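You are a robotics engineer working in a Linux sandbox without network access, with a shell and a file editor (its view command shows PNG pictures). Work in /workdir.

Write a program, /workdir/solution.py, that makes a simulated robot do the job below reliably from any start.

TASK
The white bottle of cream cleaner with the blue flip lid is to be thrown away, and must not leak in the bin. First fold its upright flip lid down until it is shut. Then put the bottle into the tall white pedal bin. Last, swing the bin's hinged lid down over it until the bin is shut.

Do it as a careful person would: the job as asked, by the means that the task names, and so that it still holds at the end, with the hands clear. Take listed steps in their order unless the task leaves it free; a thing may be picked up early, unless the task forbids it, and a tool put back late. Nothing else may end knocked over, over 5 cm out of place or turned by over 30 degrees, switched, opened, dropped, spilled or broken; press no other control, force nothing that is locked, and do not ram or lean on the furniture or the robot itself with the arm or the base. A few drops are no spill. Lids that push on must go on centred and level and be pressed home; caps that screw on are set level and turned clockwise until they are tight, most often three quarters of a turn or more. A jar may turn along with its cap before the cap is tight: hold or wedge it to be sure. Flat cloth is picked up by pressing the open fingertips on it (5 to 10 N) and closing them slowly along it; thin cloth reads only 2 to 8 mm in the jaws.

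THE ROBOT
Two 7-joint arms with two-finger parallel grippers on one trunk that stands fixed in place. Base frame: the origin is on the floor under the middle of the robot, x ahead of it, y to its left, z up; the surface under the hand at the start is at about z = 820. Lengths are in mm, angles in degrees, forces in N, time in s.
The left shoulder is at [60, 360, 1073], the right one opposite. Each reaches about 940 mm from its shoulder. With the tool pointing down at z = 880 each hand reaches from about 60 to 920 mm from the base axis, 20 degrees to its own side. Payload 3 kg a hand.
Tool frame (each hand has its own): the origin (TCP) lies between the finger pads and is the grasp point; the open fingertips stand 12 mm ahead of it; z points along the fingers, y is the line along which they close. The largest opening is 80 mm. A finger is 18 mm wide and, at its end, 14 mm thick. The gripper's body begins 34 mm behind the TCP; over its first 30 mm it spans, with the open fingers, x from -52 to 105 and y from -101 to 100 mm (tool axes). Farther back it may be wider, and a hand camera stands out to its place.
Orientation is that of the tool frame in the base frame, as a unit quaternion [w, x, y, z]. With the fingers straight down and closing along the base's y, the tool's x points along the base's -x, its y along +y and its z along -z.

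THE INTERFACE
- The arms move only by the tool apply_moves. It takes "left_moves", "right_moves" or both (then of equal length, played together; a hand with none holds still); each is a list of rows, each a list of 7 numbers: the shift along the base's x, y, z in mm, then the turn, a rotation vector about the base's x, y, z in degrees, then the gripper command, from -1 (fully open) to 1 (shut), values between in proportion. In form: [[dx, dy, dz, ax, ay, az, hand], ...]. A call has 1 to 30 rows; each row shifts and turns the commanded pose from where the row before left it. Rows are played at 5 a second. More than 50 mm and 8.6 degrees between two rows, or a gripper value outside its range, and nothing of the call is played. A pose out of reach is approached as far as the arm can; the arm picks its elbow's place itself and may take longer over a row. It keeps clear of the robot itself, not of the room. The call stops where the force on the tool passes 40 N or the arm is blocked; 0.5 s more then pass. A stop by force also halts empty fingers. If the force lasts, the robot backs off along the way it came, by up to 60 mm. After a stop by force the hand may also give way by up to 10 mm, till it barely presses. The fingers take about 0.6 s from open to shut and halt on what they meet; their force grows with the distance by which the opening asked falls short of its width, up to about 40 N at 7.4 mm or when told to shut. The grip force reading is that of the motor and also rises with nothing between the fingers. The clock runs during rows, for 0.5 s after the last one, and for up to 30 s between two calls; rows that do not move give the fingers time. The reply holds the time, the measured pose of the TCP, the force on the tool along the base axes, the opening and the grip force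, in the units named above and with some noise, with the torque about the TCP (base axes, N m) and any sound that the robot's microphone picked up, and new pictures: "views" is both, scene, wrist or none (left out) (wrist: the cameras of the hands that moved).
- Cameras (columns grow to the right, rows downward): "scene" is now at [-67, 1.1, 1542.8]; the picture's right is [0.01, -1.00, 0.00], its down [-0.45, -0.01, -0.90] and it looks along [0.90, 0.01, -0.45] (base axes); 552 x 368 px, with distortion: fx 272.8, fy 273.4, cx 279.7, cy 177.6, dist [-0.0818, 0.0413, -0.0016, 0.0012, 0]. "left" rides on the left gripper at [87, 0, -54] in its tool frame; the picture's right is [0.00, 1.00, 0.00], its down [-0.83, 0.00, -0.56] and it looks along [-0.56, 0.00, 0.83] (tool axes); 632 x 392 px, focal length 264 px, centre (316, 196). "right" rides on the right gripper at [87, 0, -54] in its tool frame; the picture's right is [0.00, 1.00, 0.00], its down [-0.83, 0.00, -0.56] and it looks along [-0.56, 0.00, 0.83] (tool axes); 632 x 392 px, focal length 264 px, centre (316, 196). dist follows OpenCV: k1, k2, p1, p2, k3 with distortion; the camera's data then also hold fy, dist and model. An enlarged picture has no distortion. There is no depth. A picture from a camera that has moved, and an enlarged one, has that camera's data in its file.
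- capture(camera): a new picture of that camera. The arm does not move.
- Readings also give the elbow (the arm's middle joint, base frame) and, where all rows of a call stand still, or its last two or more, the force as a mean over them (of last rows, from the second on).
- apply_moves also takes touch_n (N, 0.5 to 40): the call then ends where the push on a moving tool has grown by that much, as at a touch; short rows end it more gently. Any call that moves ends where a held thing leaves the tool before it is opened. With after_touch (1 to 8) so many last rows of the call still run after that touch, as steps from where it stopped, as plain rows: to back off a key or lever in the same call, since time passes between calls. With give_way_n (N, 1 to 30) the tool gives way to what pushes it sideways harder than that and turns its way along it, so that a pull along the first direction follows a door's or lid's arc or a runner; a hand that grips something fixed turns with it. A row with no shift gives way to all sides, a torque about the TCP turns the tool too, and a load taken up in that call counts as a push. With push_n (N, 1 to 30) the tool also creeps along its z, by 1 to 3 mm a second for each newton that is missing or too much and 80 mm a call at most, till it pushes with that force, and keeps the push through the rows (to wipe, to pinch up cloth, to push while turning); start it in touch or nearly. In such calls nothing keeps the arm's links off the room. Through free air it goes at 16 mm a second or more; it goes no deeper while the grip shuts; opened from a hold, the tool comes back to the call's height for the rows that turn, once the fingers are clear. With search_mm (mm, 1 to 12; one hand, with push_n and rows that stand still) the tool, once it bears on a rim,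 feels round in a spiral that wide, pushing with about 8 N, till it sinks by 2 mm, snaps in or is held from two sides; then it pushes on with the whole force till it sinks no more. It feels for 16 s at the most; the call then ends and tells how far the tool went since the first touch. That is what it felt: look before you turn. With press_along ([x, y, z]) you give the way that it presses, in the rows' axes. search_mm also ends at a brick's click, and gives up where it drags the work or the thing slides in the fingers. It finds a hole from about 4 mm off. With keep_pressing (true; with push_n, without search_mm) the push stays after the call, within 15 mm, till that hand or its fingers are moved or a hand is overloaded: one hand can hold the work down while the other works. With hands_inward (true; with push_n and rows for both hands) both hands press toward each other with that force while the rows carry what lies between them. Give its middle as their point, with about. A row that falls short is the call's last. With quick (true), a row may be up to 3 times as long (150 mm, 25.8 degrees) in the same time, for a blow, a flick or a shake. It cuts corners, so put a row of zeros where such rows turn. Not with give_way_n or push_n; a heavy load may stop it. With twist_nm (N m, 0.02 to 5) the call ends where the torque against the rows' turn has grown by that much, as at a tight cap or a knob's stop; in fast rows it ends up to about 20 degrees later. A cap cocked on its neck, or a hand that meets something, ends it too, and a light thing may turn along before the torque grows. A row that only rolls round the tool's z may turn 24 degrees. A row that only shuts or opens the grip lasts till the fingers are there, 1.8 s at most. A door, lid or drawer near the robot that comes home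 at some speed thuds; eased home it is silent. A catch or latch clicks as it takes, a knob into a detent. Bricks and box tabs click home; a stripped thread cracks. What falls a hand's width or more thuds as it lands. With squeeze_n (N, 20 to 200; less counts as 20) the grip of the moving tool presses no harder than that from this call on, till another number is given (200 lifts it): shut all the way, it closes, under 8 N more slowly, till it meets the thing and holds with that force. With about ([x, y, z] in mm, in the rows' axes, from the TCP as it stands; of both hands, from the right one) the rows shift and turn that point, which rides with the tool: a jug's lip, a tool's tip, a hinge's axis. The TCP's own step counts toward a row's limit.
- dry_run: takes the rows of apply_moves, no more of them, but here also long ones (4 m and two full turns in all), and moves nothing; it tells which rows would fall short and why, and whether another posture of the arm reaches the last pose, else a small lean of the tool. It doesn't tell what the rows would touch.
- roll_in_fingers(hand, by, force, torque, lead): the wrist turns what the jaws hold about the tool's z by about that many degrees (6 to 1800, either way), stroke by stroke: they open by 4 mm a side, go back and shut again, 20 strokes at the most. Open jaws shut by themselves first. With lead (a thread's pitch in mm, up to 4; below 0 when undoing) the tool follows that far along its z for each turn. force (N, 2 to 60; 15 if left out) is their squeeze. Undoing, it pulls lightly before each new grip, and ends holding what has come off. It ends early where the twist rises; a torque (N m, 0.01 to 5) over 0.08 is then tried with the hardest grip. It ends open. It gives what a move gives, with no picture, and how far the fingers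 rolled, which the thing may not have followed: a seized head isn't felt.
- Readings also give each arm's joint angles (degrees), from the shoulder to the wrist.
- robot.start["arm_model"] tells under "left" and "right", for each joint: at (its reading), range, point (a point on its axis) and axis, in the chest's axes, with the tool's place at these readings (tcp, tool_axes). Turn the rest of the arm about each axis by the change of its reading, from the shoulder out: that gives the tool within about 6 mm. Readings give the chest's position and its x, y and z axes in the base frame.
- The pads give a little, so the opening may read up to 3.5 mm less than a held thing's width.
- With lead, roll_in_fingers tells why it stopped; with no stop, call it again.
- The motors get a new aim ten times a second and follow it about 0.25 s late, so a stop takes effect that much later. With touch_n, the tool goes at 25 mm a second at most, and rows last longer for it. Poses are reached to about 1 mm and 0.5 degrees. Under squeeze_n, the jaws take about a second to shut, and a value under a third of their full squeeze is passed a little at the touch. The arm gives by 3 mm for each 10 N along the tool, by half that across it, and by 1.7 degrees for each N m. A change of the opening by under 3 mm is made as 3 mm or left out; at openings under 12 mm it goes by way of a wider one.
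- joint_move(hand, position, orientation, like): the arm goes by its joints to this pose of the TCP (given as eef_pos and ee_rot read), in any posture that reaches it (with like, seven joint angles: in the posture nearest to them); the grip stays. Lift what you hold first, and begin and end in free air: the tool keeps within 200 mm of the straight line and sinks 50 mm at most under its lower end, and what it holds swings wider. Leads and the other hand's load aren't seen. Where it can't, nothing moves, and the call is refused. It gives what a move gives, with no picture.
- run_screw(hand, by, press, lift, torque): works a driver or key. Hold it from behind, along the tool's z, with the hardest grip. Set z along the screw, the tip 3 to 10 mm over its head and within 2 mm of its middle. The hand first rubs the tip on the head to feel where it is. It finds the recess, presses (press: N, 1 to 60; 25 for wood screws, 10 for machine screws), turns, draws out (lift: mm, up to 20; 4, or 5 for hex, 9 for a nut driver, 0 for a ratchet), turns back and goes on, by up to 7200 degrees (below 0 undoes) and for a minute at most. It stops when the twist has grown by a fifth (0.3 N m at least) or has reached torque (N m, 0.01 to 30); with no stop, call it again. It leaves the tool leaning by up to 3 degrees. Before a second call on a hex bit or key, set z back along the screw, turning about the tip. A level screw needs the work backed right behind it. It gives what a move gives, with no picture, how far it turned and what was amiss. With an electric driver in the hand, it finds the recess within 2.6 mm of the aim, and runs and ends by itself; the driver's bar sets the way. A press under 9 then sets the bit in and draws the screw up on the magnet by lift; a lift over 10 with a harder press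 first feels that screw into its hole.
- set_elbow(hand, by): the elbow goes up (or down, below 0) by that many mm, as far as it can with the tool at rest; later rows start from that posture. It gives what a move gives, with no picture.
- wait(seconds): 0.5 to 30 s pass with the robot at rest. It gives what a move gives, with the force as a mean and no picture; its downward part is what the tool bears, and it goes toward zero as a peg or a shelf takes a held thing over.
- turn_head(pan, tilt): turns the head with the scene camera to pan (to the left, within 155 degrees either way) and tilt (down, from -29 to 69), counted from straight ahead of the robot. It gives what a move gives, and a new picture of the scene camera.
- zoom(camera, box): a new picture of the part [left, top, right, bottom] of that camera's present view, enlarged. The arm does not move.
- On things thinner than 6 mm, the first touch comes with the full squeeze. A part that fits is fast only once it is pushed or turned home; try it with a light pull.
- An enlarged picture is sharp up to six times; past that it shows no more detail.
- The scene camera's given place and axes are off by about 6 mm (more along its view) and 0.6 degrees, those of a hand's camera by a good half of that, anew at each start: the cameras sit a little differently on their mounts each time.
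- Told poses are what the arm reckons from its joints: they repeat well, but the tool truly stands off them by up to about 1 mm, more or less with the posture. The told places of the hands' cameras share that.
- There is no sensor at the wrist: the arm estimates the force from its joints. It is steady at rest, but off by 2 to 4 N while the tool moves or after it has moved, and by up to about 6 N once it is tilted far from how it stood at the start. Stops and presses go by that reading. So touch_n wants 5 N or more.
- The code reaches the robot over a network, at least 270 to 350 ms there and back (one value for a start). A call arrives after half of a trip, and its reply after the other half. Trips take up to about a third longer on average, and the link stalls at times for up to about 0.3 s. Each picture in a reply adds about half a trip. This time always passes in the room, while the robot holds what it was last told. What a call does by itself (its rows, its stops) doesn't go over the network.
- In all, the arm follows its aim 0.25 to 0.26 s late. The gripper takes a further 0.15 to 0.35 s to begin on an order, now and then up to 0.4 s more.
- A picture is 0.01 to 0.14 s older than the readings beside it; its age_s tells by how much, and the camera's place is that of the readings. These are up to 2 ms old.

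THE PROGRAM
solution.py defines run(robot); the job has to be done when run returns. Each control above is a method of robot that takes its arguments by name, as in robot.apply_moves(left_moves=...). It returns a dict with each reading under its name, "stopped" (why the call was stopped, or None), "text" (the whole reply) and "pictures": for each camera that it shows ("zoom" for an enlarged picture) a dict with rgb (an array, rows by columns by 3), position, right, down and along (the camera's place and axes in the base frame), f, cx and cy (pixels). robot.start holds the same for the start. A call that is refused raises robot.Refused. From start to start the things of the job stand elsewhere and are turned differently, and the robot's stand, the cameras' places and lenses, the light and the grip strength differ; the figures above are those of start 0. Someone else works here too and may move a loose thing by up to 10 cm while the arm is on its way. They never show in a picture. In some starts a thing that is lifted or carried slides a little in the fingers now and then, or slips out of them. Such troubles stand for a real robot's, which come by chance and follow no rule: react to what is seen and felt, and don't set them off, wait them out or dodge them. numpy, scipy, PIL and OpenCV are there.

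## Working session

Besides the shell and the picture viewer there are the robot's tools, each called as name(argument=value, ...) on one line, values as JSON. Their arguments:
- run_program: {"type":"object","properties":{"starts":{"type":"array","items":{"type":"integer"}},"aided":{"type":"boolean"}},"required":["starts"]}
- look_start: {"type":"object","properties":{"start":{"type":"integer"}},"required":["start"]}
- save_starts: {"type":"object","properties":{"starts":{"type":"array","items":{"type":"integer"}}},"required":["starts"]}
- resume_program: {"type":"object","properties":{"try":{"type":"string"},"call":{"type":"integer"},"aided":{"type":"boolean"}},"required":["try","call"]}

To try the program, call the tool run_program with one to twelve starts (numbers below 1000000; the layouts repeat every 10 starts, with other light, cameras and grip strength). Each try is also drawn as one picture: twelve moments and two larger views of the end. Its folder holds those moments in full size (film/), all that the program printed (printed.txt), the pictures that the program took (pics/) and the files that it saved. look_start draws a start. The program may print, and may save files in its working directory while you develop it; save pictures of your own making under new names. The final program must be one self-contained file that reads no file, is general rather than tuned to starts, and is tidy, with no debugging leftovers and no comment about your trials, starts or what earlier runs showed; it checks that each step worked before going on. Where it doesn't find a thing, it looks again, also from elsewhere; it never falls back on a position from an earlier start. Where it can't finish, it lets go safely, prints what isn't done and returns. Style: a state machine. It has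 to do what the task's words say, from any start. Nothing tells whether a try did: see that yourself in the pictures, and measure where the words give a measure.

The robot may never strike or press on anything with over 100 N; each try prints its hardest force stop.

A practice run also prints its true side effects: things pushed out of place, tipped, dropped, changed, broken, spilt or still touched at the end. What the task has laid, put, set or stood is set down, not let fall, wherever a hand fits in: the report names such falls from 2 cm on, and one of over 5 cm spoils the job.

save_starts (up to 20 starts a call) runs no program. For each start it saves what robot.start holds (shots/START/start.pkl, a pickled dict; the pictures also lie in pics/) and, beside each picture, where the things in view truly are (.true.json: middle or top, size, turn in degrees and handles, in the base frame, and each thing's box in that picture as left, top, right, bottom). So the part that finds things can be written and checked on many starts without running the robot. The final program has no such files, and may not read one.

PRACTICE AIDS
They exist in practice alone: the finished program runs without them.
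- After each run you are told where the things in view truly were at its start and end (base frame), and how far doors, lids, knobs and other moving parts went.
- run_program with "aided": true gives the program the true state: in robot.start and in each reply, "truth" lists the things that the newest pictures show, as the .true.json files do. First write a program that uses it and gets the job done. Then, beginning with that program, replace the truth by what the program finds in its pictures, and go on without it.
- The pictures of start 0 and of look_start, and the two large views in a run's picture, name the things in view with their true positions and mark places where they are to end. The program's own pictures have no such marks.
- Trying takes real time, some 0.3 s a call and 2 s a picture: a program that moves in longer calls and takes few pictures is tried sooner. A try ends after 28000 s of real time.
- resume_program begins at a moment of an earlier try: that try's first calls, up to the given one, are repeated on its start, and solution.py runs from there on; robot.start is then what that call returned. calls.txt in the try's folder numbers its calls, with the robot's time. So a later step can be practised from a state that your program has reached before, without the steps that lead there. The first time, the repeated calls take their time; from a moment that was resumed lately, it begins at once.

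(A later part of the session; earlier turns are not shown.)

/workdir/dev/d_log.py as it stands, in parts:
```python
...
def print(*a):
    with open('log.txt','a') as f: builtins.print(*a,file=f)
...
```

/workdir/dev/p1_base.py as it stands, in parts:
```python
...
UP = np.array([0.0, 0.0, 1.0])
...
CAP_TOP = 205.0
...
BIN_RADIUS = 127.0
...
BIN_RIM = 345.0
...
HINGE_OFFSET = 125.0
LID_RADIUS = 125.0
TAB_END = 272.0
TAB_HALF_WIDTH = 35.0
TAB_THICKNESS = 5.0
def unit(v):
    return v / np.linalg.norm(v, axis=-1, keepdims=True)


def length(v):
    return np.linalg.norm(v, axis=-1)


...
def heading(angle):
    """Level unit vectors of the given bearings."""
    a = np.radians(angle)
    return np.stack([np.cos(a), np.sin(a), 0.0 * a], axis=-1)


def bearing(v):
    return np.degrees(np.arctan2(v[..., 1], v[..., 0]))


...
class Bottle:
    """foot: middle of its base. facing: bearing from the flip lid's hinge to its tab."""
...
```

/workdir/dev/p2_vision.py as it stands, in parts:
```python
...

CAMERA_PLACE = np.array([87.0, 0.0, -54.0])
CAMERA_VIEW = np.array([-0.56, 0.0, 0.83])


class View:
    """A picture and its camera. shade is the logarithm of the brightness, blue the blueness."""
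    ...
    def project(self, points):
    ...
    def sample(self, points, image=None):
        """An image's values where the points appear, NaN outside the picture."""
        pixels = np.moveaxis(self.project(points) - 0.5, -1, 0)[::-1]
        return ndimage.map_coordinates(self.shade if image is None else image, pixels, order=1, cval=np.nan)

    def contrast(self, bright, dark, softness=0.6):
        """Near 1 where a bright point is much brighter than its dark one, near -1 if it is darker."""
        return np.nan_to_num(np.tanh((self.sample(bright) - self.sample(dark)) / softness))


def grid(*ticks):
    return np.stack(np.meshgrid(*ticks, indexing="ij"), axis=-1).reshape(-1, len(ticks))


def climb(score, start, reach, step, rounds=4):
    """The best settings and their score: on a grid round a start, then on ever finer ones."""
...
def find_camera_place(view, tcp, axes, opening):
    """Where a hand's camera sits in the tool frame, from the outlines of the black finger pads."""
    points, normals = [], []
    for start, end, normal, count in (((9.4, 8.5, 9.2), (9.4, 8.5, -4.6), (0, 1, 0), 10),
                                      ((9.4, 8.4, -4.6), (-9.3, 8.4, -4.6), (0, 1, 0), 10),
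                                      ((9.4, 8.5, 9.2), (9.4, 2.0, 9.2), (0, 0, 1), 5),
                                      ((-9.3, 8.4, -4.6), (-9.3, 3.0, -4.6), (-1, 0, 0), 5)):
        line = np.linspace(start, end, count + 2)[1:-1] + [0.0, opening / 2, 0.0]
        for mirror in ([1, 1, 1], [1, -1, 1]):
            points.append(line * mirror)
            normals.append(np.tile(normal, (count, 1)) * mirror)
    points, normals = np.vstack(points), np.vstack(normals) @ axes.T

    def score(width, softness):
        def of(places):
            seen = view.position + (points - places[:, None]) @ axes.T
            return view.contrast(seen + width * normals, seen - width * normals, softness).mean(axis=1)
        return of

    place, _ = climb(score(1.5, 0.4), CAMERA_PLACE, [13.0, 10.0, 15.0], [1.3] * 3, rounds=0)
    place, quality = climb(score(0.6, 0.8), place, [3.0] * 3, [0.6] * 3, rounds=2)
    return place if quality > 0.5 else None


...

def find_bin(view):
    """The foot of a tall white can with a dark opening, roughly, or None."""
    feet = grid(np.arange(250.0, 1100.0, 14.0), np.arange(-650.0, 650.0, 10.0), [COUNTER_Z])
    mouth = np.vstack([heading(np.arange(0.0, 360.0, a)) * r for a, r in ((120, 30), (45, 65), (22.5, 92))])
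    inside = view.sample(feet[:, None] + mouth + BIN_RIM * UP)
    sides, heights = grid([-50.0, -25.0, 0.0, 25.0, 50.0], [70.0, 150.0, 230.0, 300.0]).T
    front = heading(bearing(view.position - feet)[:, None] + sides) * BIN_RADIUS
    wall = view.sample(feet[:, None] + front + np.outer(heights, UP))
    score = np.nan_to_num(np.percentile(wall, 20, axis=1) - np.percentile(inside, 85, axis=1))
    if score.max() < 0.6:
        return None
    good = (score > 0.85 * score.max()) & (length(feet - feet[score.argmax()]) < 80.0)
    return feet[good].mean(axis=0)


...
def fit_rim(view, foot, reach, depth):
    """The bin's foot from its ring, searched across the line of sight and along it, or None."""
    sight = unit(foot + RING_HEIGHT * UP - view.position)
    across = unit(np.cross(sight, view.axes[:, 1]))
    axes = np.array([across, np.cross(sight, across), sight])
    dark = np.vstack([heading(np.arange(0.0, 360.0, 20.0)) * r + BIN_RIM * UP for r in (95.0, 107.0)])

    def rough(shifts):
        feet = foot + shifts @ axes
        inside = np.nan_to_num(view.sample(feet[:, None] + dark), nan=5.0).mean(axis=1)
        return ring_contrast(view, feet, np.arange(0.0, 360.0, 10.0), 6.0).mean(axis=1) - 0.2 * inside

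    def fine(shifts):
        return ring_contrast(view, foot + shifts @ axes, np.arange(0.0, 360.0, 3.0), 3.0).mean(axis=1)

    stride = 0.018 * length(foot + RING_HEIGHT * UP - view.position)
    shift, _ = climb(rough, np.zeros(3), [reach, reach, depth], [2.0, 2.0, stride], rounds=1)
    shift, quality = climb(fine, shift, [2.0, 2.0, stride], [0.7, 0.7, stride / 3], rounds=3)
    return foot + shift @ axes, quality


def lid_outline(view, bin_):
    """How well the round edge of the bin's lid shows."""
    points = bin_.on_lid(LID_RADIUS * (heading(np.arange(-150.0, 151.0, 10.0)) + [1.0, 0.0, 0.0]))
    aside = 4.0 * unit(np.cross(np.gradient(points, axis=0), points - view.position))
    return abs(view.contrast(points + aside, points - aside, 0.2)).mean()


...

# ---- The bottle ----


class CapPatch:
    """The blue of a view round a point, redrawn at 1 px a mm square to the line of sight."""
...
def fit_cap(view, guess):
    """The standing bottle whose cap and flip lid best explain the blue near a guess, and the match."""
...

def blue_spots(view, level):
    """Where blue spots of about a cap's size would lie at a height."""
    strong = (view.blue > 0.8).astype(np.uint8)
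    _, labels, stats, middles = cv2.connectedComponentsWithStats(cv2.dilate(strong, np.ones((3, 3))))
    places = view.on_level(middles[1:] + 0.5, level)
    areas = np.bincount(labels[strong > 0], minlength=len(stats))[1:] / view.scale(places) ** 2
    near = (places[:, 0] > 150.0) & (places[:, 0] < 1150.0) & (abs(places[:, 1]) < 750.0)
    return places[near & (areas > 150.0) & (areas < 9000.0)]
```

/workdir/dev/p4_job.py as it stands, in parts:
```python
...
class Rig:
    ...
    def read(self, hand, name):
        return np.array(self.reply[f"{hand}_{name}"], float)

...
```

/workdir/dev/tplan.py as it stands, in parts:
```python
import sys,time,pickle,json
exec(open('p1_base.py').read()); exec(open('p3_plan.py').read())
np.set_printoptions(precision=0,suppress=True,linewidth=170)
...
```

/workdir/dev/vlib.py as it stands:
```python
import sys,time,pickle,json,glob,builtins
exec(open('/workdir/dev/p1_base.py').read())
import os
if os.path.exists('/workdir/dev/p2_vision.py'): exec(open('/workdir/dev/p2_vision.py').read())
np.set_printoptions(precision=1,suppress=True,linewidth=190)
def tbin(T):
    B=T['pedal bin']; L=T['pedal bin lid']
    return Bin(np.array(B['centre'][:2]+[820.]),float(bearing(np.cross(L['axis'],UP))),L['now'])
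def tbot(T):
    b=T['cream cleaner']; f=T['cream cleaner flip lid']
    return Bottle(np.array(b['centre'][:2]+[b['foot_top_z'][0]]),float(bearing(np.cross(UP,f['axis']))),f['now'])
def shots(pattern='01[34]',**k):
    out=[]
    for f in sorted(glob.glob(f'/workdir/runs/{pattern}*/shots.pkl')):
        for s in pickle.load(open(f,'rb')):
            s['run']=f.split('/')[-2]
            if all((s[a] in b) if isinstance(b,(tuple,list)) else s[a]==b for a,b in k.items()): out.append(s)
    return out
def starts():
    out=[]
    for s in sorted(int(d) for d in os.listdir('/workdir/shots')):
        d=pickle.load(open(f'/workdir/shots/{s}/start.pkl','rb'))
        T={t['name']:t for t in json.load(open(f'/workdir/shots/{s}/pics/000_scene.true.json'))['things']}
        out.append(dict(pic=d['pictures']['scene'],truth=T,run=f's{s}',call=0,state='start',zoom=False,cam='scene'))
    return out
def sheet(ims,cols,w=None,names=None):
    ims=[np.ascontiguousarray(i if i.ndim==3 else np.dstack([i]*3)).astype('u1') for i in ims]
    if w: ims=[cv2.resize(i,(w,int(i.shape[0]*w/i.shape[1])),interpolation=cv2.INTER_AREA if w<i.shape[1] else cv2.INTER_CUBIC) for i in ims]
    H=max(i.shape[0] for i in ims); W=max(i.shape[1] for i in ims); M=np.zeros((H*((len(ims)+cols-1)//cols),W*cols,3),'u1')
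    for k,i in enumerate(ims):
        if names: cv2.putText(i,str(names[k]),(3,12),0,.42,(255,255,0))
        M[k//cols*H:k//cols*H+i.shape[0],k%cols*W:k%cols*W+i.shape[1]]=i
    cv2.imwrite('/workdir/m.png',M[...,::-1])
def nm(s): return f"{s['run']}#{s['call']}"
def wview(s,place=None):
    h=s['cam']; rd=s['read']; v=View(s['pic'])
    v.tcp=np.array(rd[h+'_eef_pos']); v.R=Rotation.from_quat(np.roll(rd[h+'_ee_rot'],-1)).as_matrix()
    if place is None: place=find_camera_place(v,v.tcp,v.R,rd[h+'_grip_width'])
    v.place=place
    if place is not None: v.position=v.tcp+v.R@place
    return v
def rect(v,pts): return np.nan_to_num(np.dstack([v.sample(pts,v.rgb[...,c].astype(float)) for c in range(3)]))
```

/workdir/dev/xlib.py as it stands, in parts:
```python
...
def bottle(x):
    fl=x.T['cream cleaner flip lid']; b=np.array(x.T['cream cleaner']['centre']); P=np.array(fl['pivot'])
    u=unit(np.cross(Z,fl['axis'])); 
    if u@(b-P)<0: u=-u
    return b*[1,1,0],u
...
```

View /workdir/m.png

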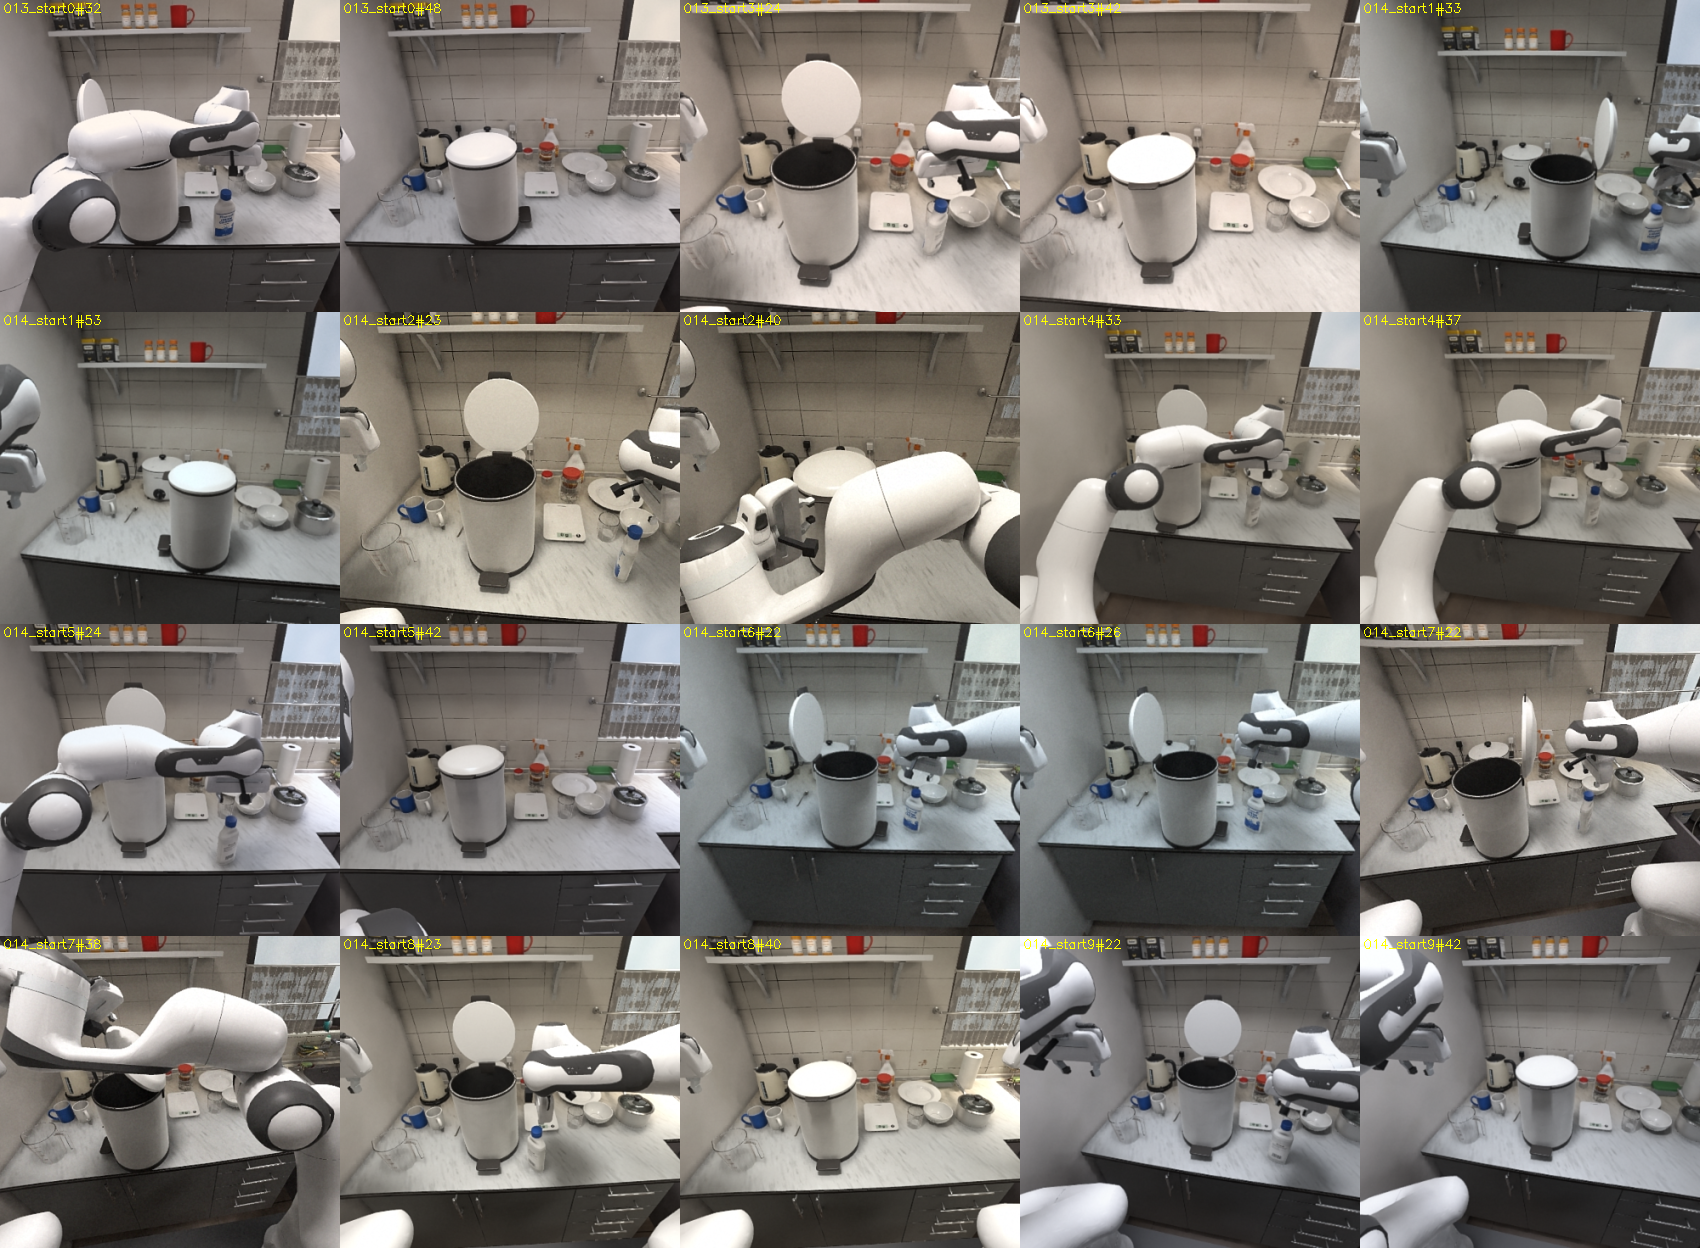

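```bash
cd /workdir/dev
python3 - <<'E'
s=open('p2_vision.py').read()
s=s.replace('''    place, quality = climb(score(0.6, 0.8), place, [3.0] * 3, [0.6] * 3, rounds=2)
    return place if quality > 0.5 else None
''','''    return climb(score(0.6, 0.8), place, [3.0] * 3, [0.6] * 3, rounds=2)
''')
s=s.replace('''"""Where a hand's camera sits in the tool frame, from the outlines of the black finger pads."""''','''"""Where a hand's camera sits in the tool frame, and how sure that is, from the black finger pads."""''')
s=s.replace('''def find_bin(view):
    """The foot of a tall white can with a dark opening, roughly, or None."""''','''def mouth_contrast(view, feet):
    """How much darker than its white wall the opening of a bin at each place would be."""
    mouth = np.vstack([heading(np.arange(0.0, 360.0, a)) * r for a, r in ((120, 30), (45, 65), (22.5, 92))])
    inside = view.sample(feet[:, None] + mouth + BIN_RIM * UP)
    sides, heights = grid([-50.0, -25.0, 0.0, 25.0, 50.0], [70.0, 150.0, 230.0, 300.0]).T
    front = heading(bearing(view.position - feet)[:, None] + sides) * BIN_RADIUS
    wall = view.sample(feet[:, None] + front + np.outer(heights, UP))
    return np.percentile(wall, 20, axis=1) - np.percentile(inside, 85, axis=1)


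def find_open_bin(view):
    """The foot of a tall white can with a dark opening, roughly, or None."""''')
i=s.index("    mouth = np.vstack(",s.index('def find_open_bin')); j=s.index("    if score.max() < 0.6")
s=s[:i]+"    score = np.nan_to_num(mouth_contrast(view, feet))\n"+s[j:]
s=s.replace('''"""The bin's foot from its ring, searched across the line of sight and along it, or None."""''','''"""The bin's foot from its ring, searched across the line of sight and along it, and the ring's contrast."""''')
s=s.replace('''

# ---- The bottle ----
''','''

def fit_lid(view, bin_):
    """The angle at which the open lid's edge shows best."""
    return max(np.arange(60.0, LID_OPEN + 1.0, 2.0), key=lambda lid: lid_outline(view, replace(bin_, lid=lid)))


def bin_is_shut(view, bin_):
    """The lid's edge lies on the rim, and the opening is no darker than the wall."""
    mouth = view.sample(bin_.foot + BIN_RIM * UP + 80.0 * heading(np.arange(0.0, 360.0, 30.0)))
    wall = view.sample(bin_.foot + 200.0 * UP + BIN_RADIUS * heading(bearing(view.position - bin_.foot)))
    return np.percentile(mouth, 20) > wall - 0.6 and lid_outline(view, replace(bin_, lid=0.0)) > 0.4


def bin_has_stayed(before, now, bin_):
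    """Whether the bin's rim or its foot shows where it did. An arm may hide one of them."""
    round_it = BIN_RADIUS * heading(bearing(now.position - bin_.foot) + np.arange(-90.0, 91.0, 15.0))
    for heights in ((-5.0, 50.0), (BIN_RIM - 25.0, BIN_RIM + 25.0)):
        pixels = now.project(np.vstack([bin_.foot + round_it + z * UP for z in heights]))
        (left, top), (right, bottom) = np.maximum(pixels.min(axis=0), 8).astype(int), pixels.max(axis=0).astype(int)
        scores = cv2.matchTemplate(now.shade[top - 8:bottom + 8, left - 8:right + 8],
                                   before.shade[top:bottom, left:right], cv2.TM_CCOEFF_NORMED)
        _, score, _, place = cv2.minMaxLoc(scores)
        if score > 0.6 and length(np.array(place) - 8.0) < 1.5:
            return True
    return False


# ---- The bottle ----
''')
s=s.replace('''def blue_spots(view, level):''','''def blue_spots(view, level):''')
s+='''

def standing_bottles(view, ground):
    """(bottle, match) for each blue spot taken as a cap above the ground, the best first."""
    fits = [fit_cap(view, Bottle(spot - CAP_TOP * UP, 0.0, 0.0)) for spot in blue_spots(view, ground + CAP_TOP)]
    return sorted(fits, key=lambda fit: -fit[1])


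class Counter:
    """A map of how far each spot of the counter is from things and from the counter's edge."""

    CELL, HALF = 4.0, 110

    def __init__(self, view, bottle):
        self.corner = bottle.foot - self.CELL * self.HALF * np.array([1.0, 1.0, 0.0])
        ticks = self.CELL * np.arange(2 * self.HALF + 1)
        points = (self.corner + grid(ticks, ticks, [0.0])).reshape(len(ticks), -1, 3)
        smooth = cv2.GaussianBlur(view.shade, (0, 0), 0.7)
        slope = np.hypot(cv2.Sobel(smooth, -1, 1, 0), cv2.Sobel(smooth, -1, 0, 1)) / 8.0
        shade, edges = view.sample(points, smooth), ~(view.sample(points, slope) < 0.04)

        away = unit((bottle.foot - view.position) * [1.0, 1.0, 0.0])
        behind, aside = (points - bottle.foot) @ away, abs((points - bottle.foot) @ np.cross(UP, away))
        dark = shade < np.nanpercentile(shade[np.hypot(behind, aside) < 150.0], 70) - 0.6
        blocked = (edges & (np.hypot(behind - 30.0, aside) > 100.0)) | (dark & ((aside > 55.0) | (behind < -45.0)))
        labels, _ = ndimage.label(blocked)
        blocked &= np.bincount(labels.ravel())[labels] > 12
        self.room = self.CELL * ndimage.distance_transform_edt(~np.pad(blocked[1:-1, 1:-1], 1, constant_values=True))

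    def room_at(self, points):
        cells = np.moveaxis((points - self.corner)[..., :2] / self.CELL, -1, 0)
        return ndimage.map_coordinates(self.room, cells, order=1)

    def shortfall(self, start, spots):
        """By how much the room falls short for sliding the bottle to each spot and standing it there."""
        way = start + np.linspace(0.0, 1.0, 17)[:, None, None] * (spots - start)
        room = self.room_at(way)
        return np.maximum(np.minimum(room[0] - 6.0, 42.0) - room, 0.0).max(axis=0) + np.maximum(52.0 - room[-1], 0.0)
'''
open('p2_vision.py','w').write(s)
s=open('p1_base.py').read()
s=s.replace('LID_RADIUS = 125.0\n','LID_RADIUS = 125.0\nLID_OPEN = 94.0\n')
open('p1_base.py','w').write(s)
s=open('p3_plan.py').read()
s=s.replace('CAMERA_PLACE = np.array([87.0, 0.0, -54.0])\nCAMERA_VIEW = np.array([-0.56, 0.0, 0.83])\n','')
open('p3_plan.py','w').write(s)
s=open('vlib.py').read()
s=s.replace("rd[h+'_grip_width'])","rd[h+'_grip_width'])[0]")
open('vlib.py','w').write(s)
E
cat > /tmp/k3.py <<'E'
exec(open('/workdir/dev/vlib.py').read())
ims=[];names=[];ref={};off={}
for s in shots(state='find_bin',call=3)+[x for x in starts() if x['run'] in('s10','s11','s14','s16','s17')]:
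    v=View(s['pic']); B=tbin(s['truth']); b=tbot(s['truth'])
    g,q=fit_rim(v,B.foot,40,70); v.position=v.position+B.foot-g; ref[s['run']]=v; off[s['run']]=B.foot-g
    print(nm(s),fit_lid(v,B),bin_is_shut(v,B),end=' | ')
    C=Counter(v,b); ticks=4.*np.arange(221); pts=(C.corner+grid(ticks,ticks,[0.])).reshape(221,-1,3)
    im=rect(v,pts); ok=C.shortfall(b.foot,pts.reshape(-1,3)).reshape(221,-1)==0
    im[ok,1]=255; im[C.room==0,0]=255
    ims.append(im[::-1,::-1]); names.append(nm(s))
sheet(ims,5,330,names)
print()
for s in shots(state=('put_in_bin','shut_bin','get_clear'),cam='scene'):
    v=View(s['pic']); B=tbin(s['truth']); v.position+=off[s['run']]
    print(nm(s),s['state'],B.lid,bin_is_shut(v,B),bin_has_stayed(ref[s['run']],v,B))
E
python3 /tmp/k3.py; cat tplan.py
```

```text
import sys,time,pickle,json
exec(open('p1_base.py').read()); exec(open('p3_plan.py').read())
np.set_printoptions(precision=0,suppress=True,linewidth=170)
def load(s):
    d=pickle.load(open(f'../shots/{s}/start.pkl','rb'))
    t=json.load(open(f'../shots/{s}/pics/000_scene.true.json')); t=t['things'] if 'things' in t else t
    T={k['name']:k for k in t}
    b=T['cream cleaner']; B=T['pedal bin']
    return d,Bottle(np.array(b['centre'][:2]+[820.]),b['yaw']-90,100.),Bin(np.array(B['centre'][:2]+[820.]),B['yaw']+90,94.)
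def planners(d,bot,bn):
    ch={h:Chain(d,h) for h in SIDE}; Q={}
    for h in SIDE:
        q=np.radians([d[h+'_joint angles']]); p0=make_pose(d[h+'_eef_pos'],0.)
        for k in np.linspace(0,1,12):
            p=(p0+k*(rest_pose(h)-p0))[None]; q,_=ch[h].follow(q,p[:,:3],pose_axes(p))
        Q[h]=q
    out={}
    for h in SIDE:
        o='left' if h=='right' else 'right'
        body=ch[o].body(Q[o])[0]; idx=[1,4,7,10,13,28,30,32,33,39]
        other=np.c_[body[idx],ch[o].radii[idx]+25]
        out[h]=Planner(h,ch[h],Q[h][0],rest_pose(h),Room(bn,bot,other),np.random.default_rng(0))
    return out
def show(tag,p,t0,full=False):
    print(f'  {tag:6s}{p.hand:6s} cost {p.cost:5.1f} fault {p.fault:6.1f} t {time.time()-t0:.1f}',' '.join(f'{n}:{l.room.min():.0f}' for n,l in p.legs.items()),p.legs['start'].poses[-1] if 'start' in p.legs else '')
    if full:
        for n,l in p.legs.items(): print('       ',n,l.poses[-1],np.degrees(l.q))
if __name__=='__main__':
  for s in map(int,sys.argv[2:]):
    d,bot,bn=load(s); P=planners(d,bot,bn); print('layout',s)
    for h,p in P.items():
        for k,f in dict(f=lambda:p.fold(bot),v=p.view_of_bin,c=lambda:p.carry(bot),s=p.shut_bin).items():
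            if k not in sys.argv[1]: continue
            p.room.bottle=None if k=='s' else bot
            t0=time.time(); pl=f(); show(k,pl,t0,'F' in sys.argv[1] and pl.feasible)
            if pl.feasible and 'r' in sys.argv[1]:
                t0=time.time(); l=pl.legs['start']; show(' route',p.route(l.poses[-1],posture=l.q),t0)Traceback (most recent call last):
  File "/tmp/k3.py", line 6, in <module>
    print(nm(s),fit_lid(v,B),bin_is_shut(v,B),end=' | ')
                             ~~~~~~~~~~~^^^^^
  File "<string>", line 182, in bin_is_shut
  File "<string>", line 56, in sample
    raise RuntimeError('input and output rank must be > 0')
RuntimeError: input and output rank must be > 0
```

View /workdir/m.png

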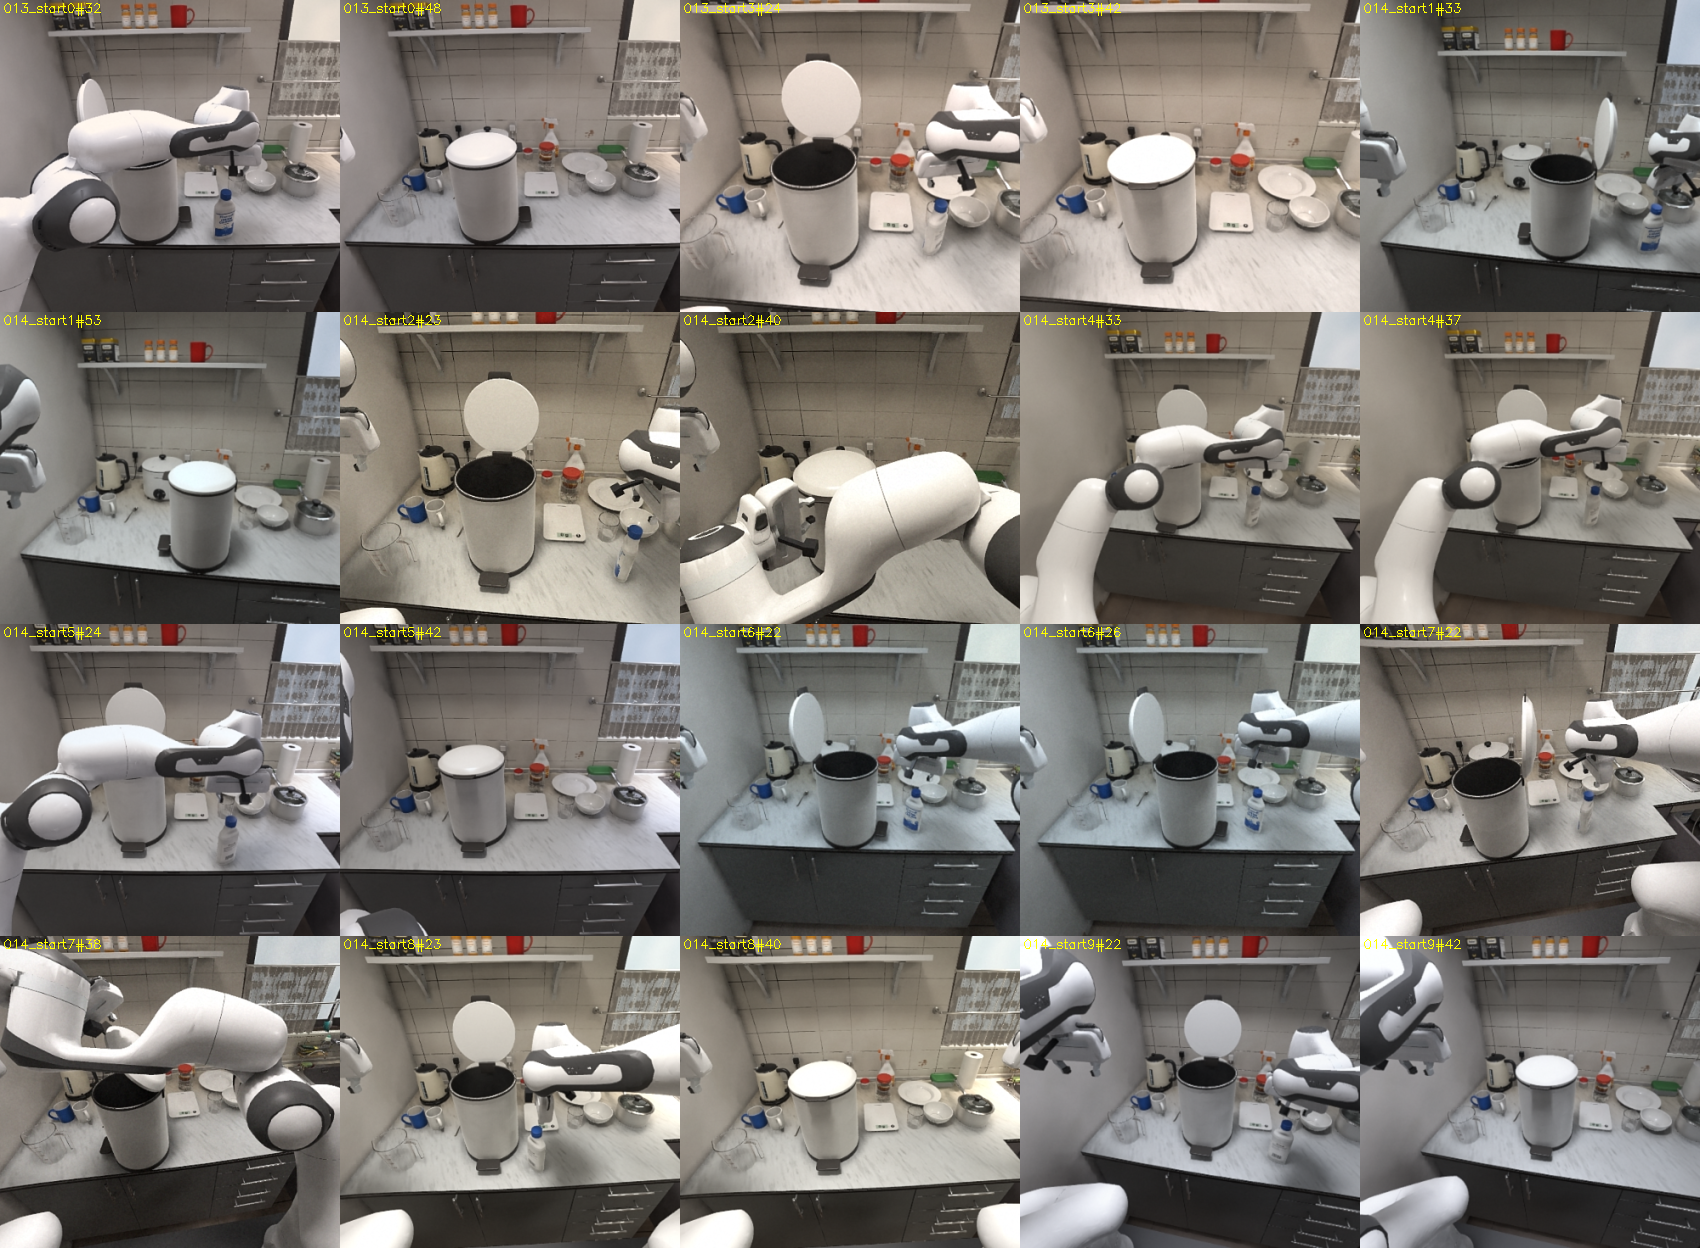

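```bash
cd /workdir/dev; python3 - <<'E'
s=open('p2_vision.py').read()
i=s.index('    mouth = view.sample(bin_.foot + BIN_RIM'); j=s.index('\n\n\ndef bin_has_stayed')
s=s[:i]+"    return mouth_contrast(view, bin_.foot[None])[0] < 0.1 and lid_outline(view, replace(bin_, lid=0.0)) > 0.4"+s[j:]
open('p2_vision.py','w').write(s)
E
sed -i 's/B.lid,bin_is_shut(v,B),/B.lid,bin_is_shut(v,B),mouth_contrast(v,B.foot[None]),/' /tmp/k3.py; python3 /tmp/k3.py
```

```text
013_start0#3 94.0 False | 013_start3#3 94.0 False | 014_start1#3 94.0 False | 014_start2#3 94.0 False | 014_start4#3 94.0 False | 014_start5#3 94.0 False | 014_start6#3 92.0 False | 014_start7#3 94.0 False | 014_start8#3 94.0 False | 014_start9#3 94.0 False | s10#0 94.0 False | s11#0 94.0 False | s14#0 94.0 False | s16#0 92.0 False | s17#0 92.0 False | 
013_start0#32 put_in_bin 94.0 True [-0.4] True
013_start0#48 shut_bin -0.0 True [-0.7] True
013_start3#24 put_in_bin 94.0 False [1.3] True
013_start3#42 shut_bin -0.0 True [-0.5] False
014_start1#33 put_in_bin 94.0 False [1.1] True
014_start1#53 shut_bin -0.0 True [-1.] True
014_start2#23 put_in_bin 94.0 False [1.4] True
014_start2#40 get_clear -0.0 True [-0.8] False
014_start4#33 put_in_bin 94.0 False [-0.6] True
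014_start4#37 get_clear 94.0 True [-0.4] True
014_start5#24 put_in_bin 94.0 False [-0.3] True
014_start5#42 shut_bin -0.0 True [-0.7] True
014_start6#22 put_in_bin 94.0 False [1.2] True
014_start6#26 get_clear 94.0 False [1.2] True
014_start7#22 put_in_bin 94.0 False [1.2] True
014_start7#38 get_clear 51.9 True [-0.5] True
014_start8#23 put_in_bin 94.0 False [1.3] True
014_start8#40 shut_bin -0.0 True [-0.6] True
014_start9#22 put_in_bin 94.0 False [1.3] True
014_start9#42 shut_bin -0.0 True [-0.8] True
```

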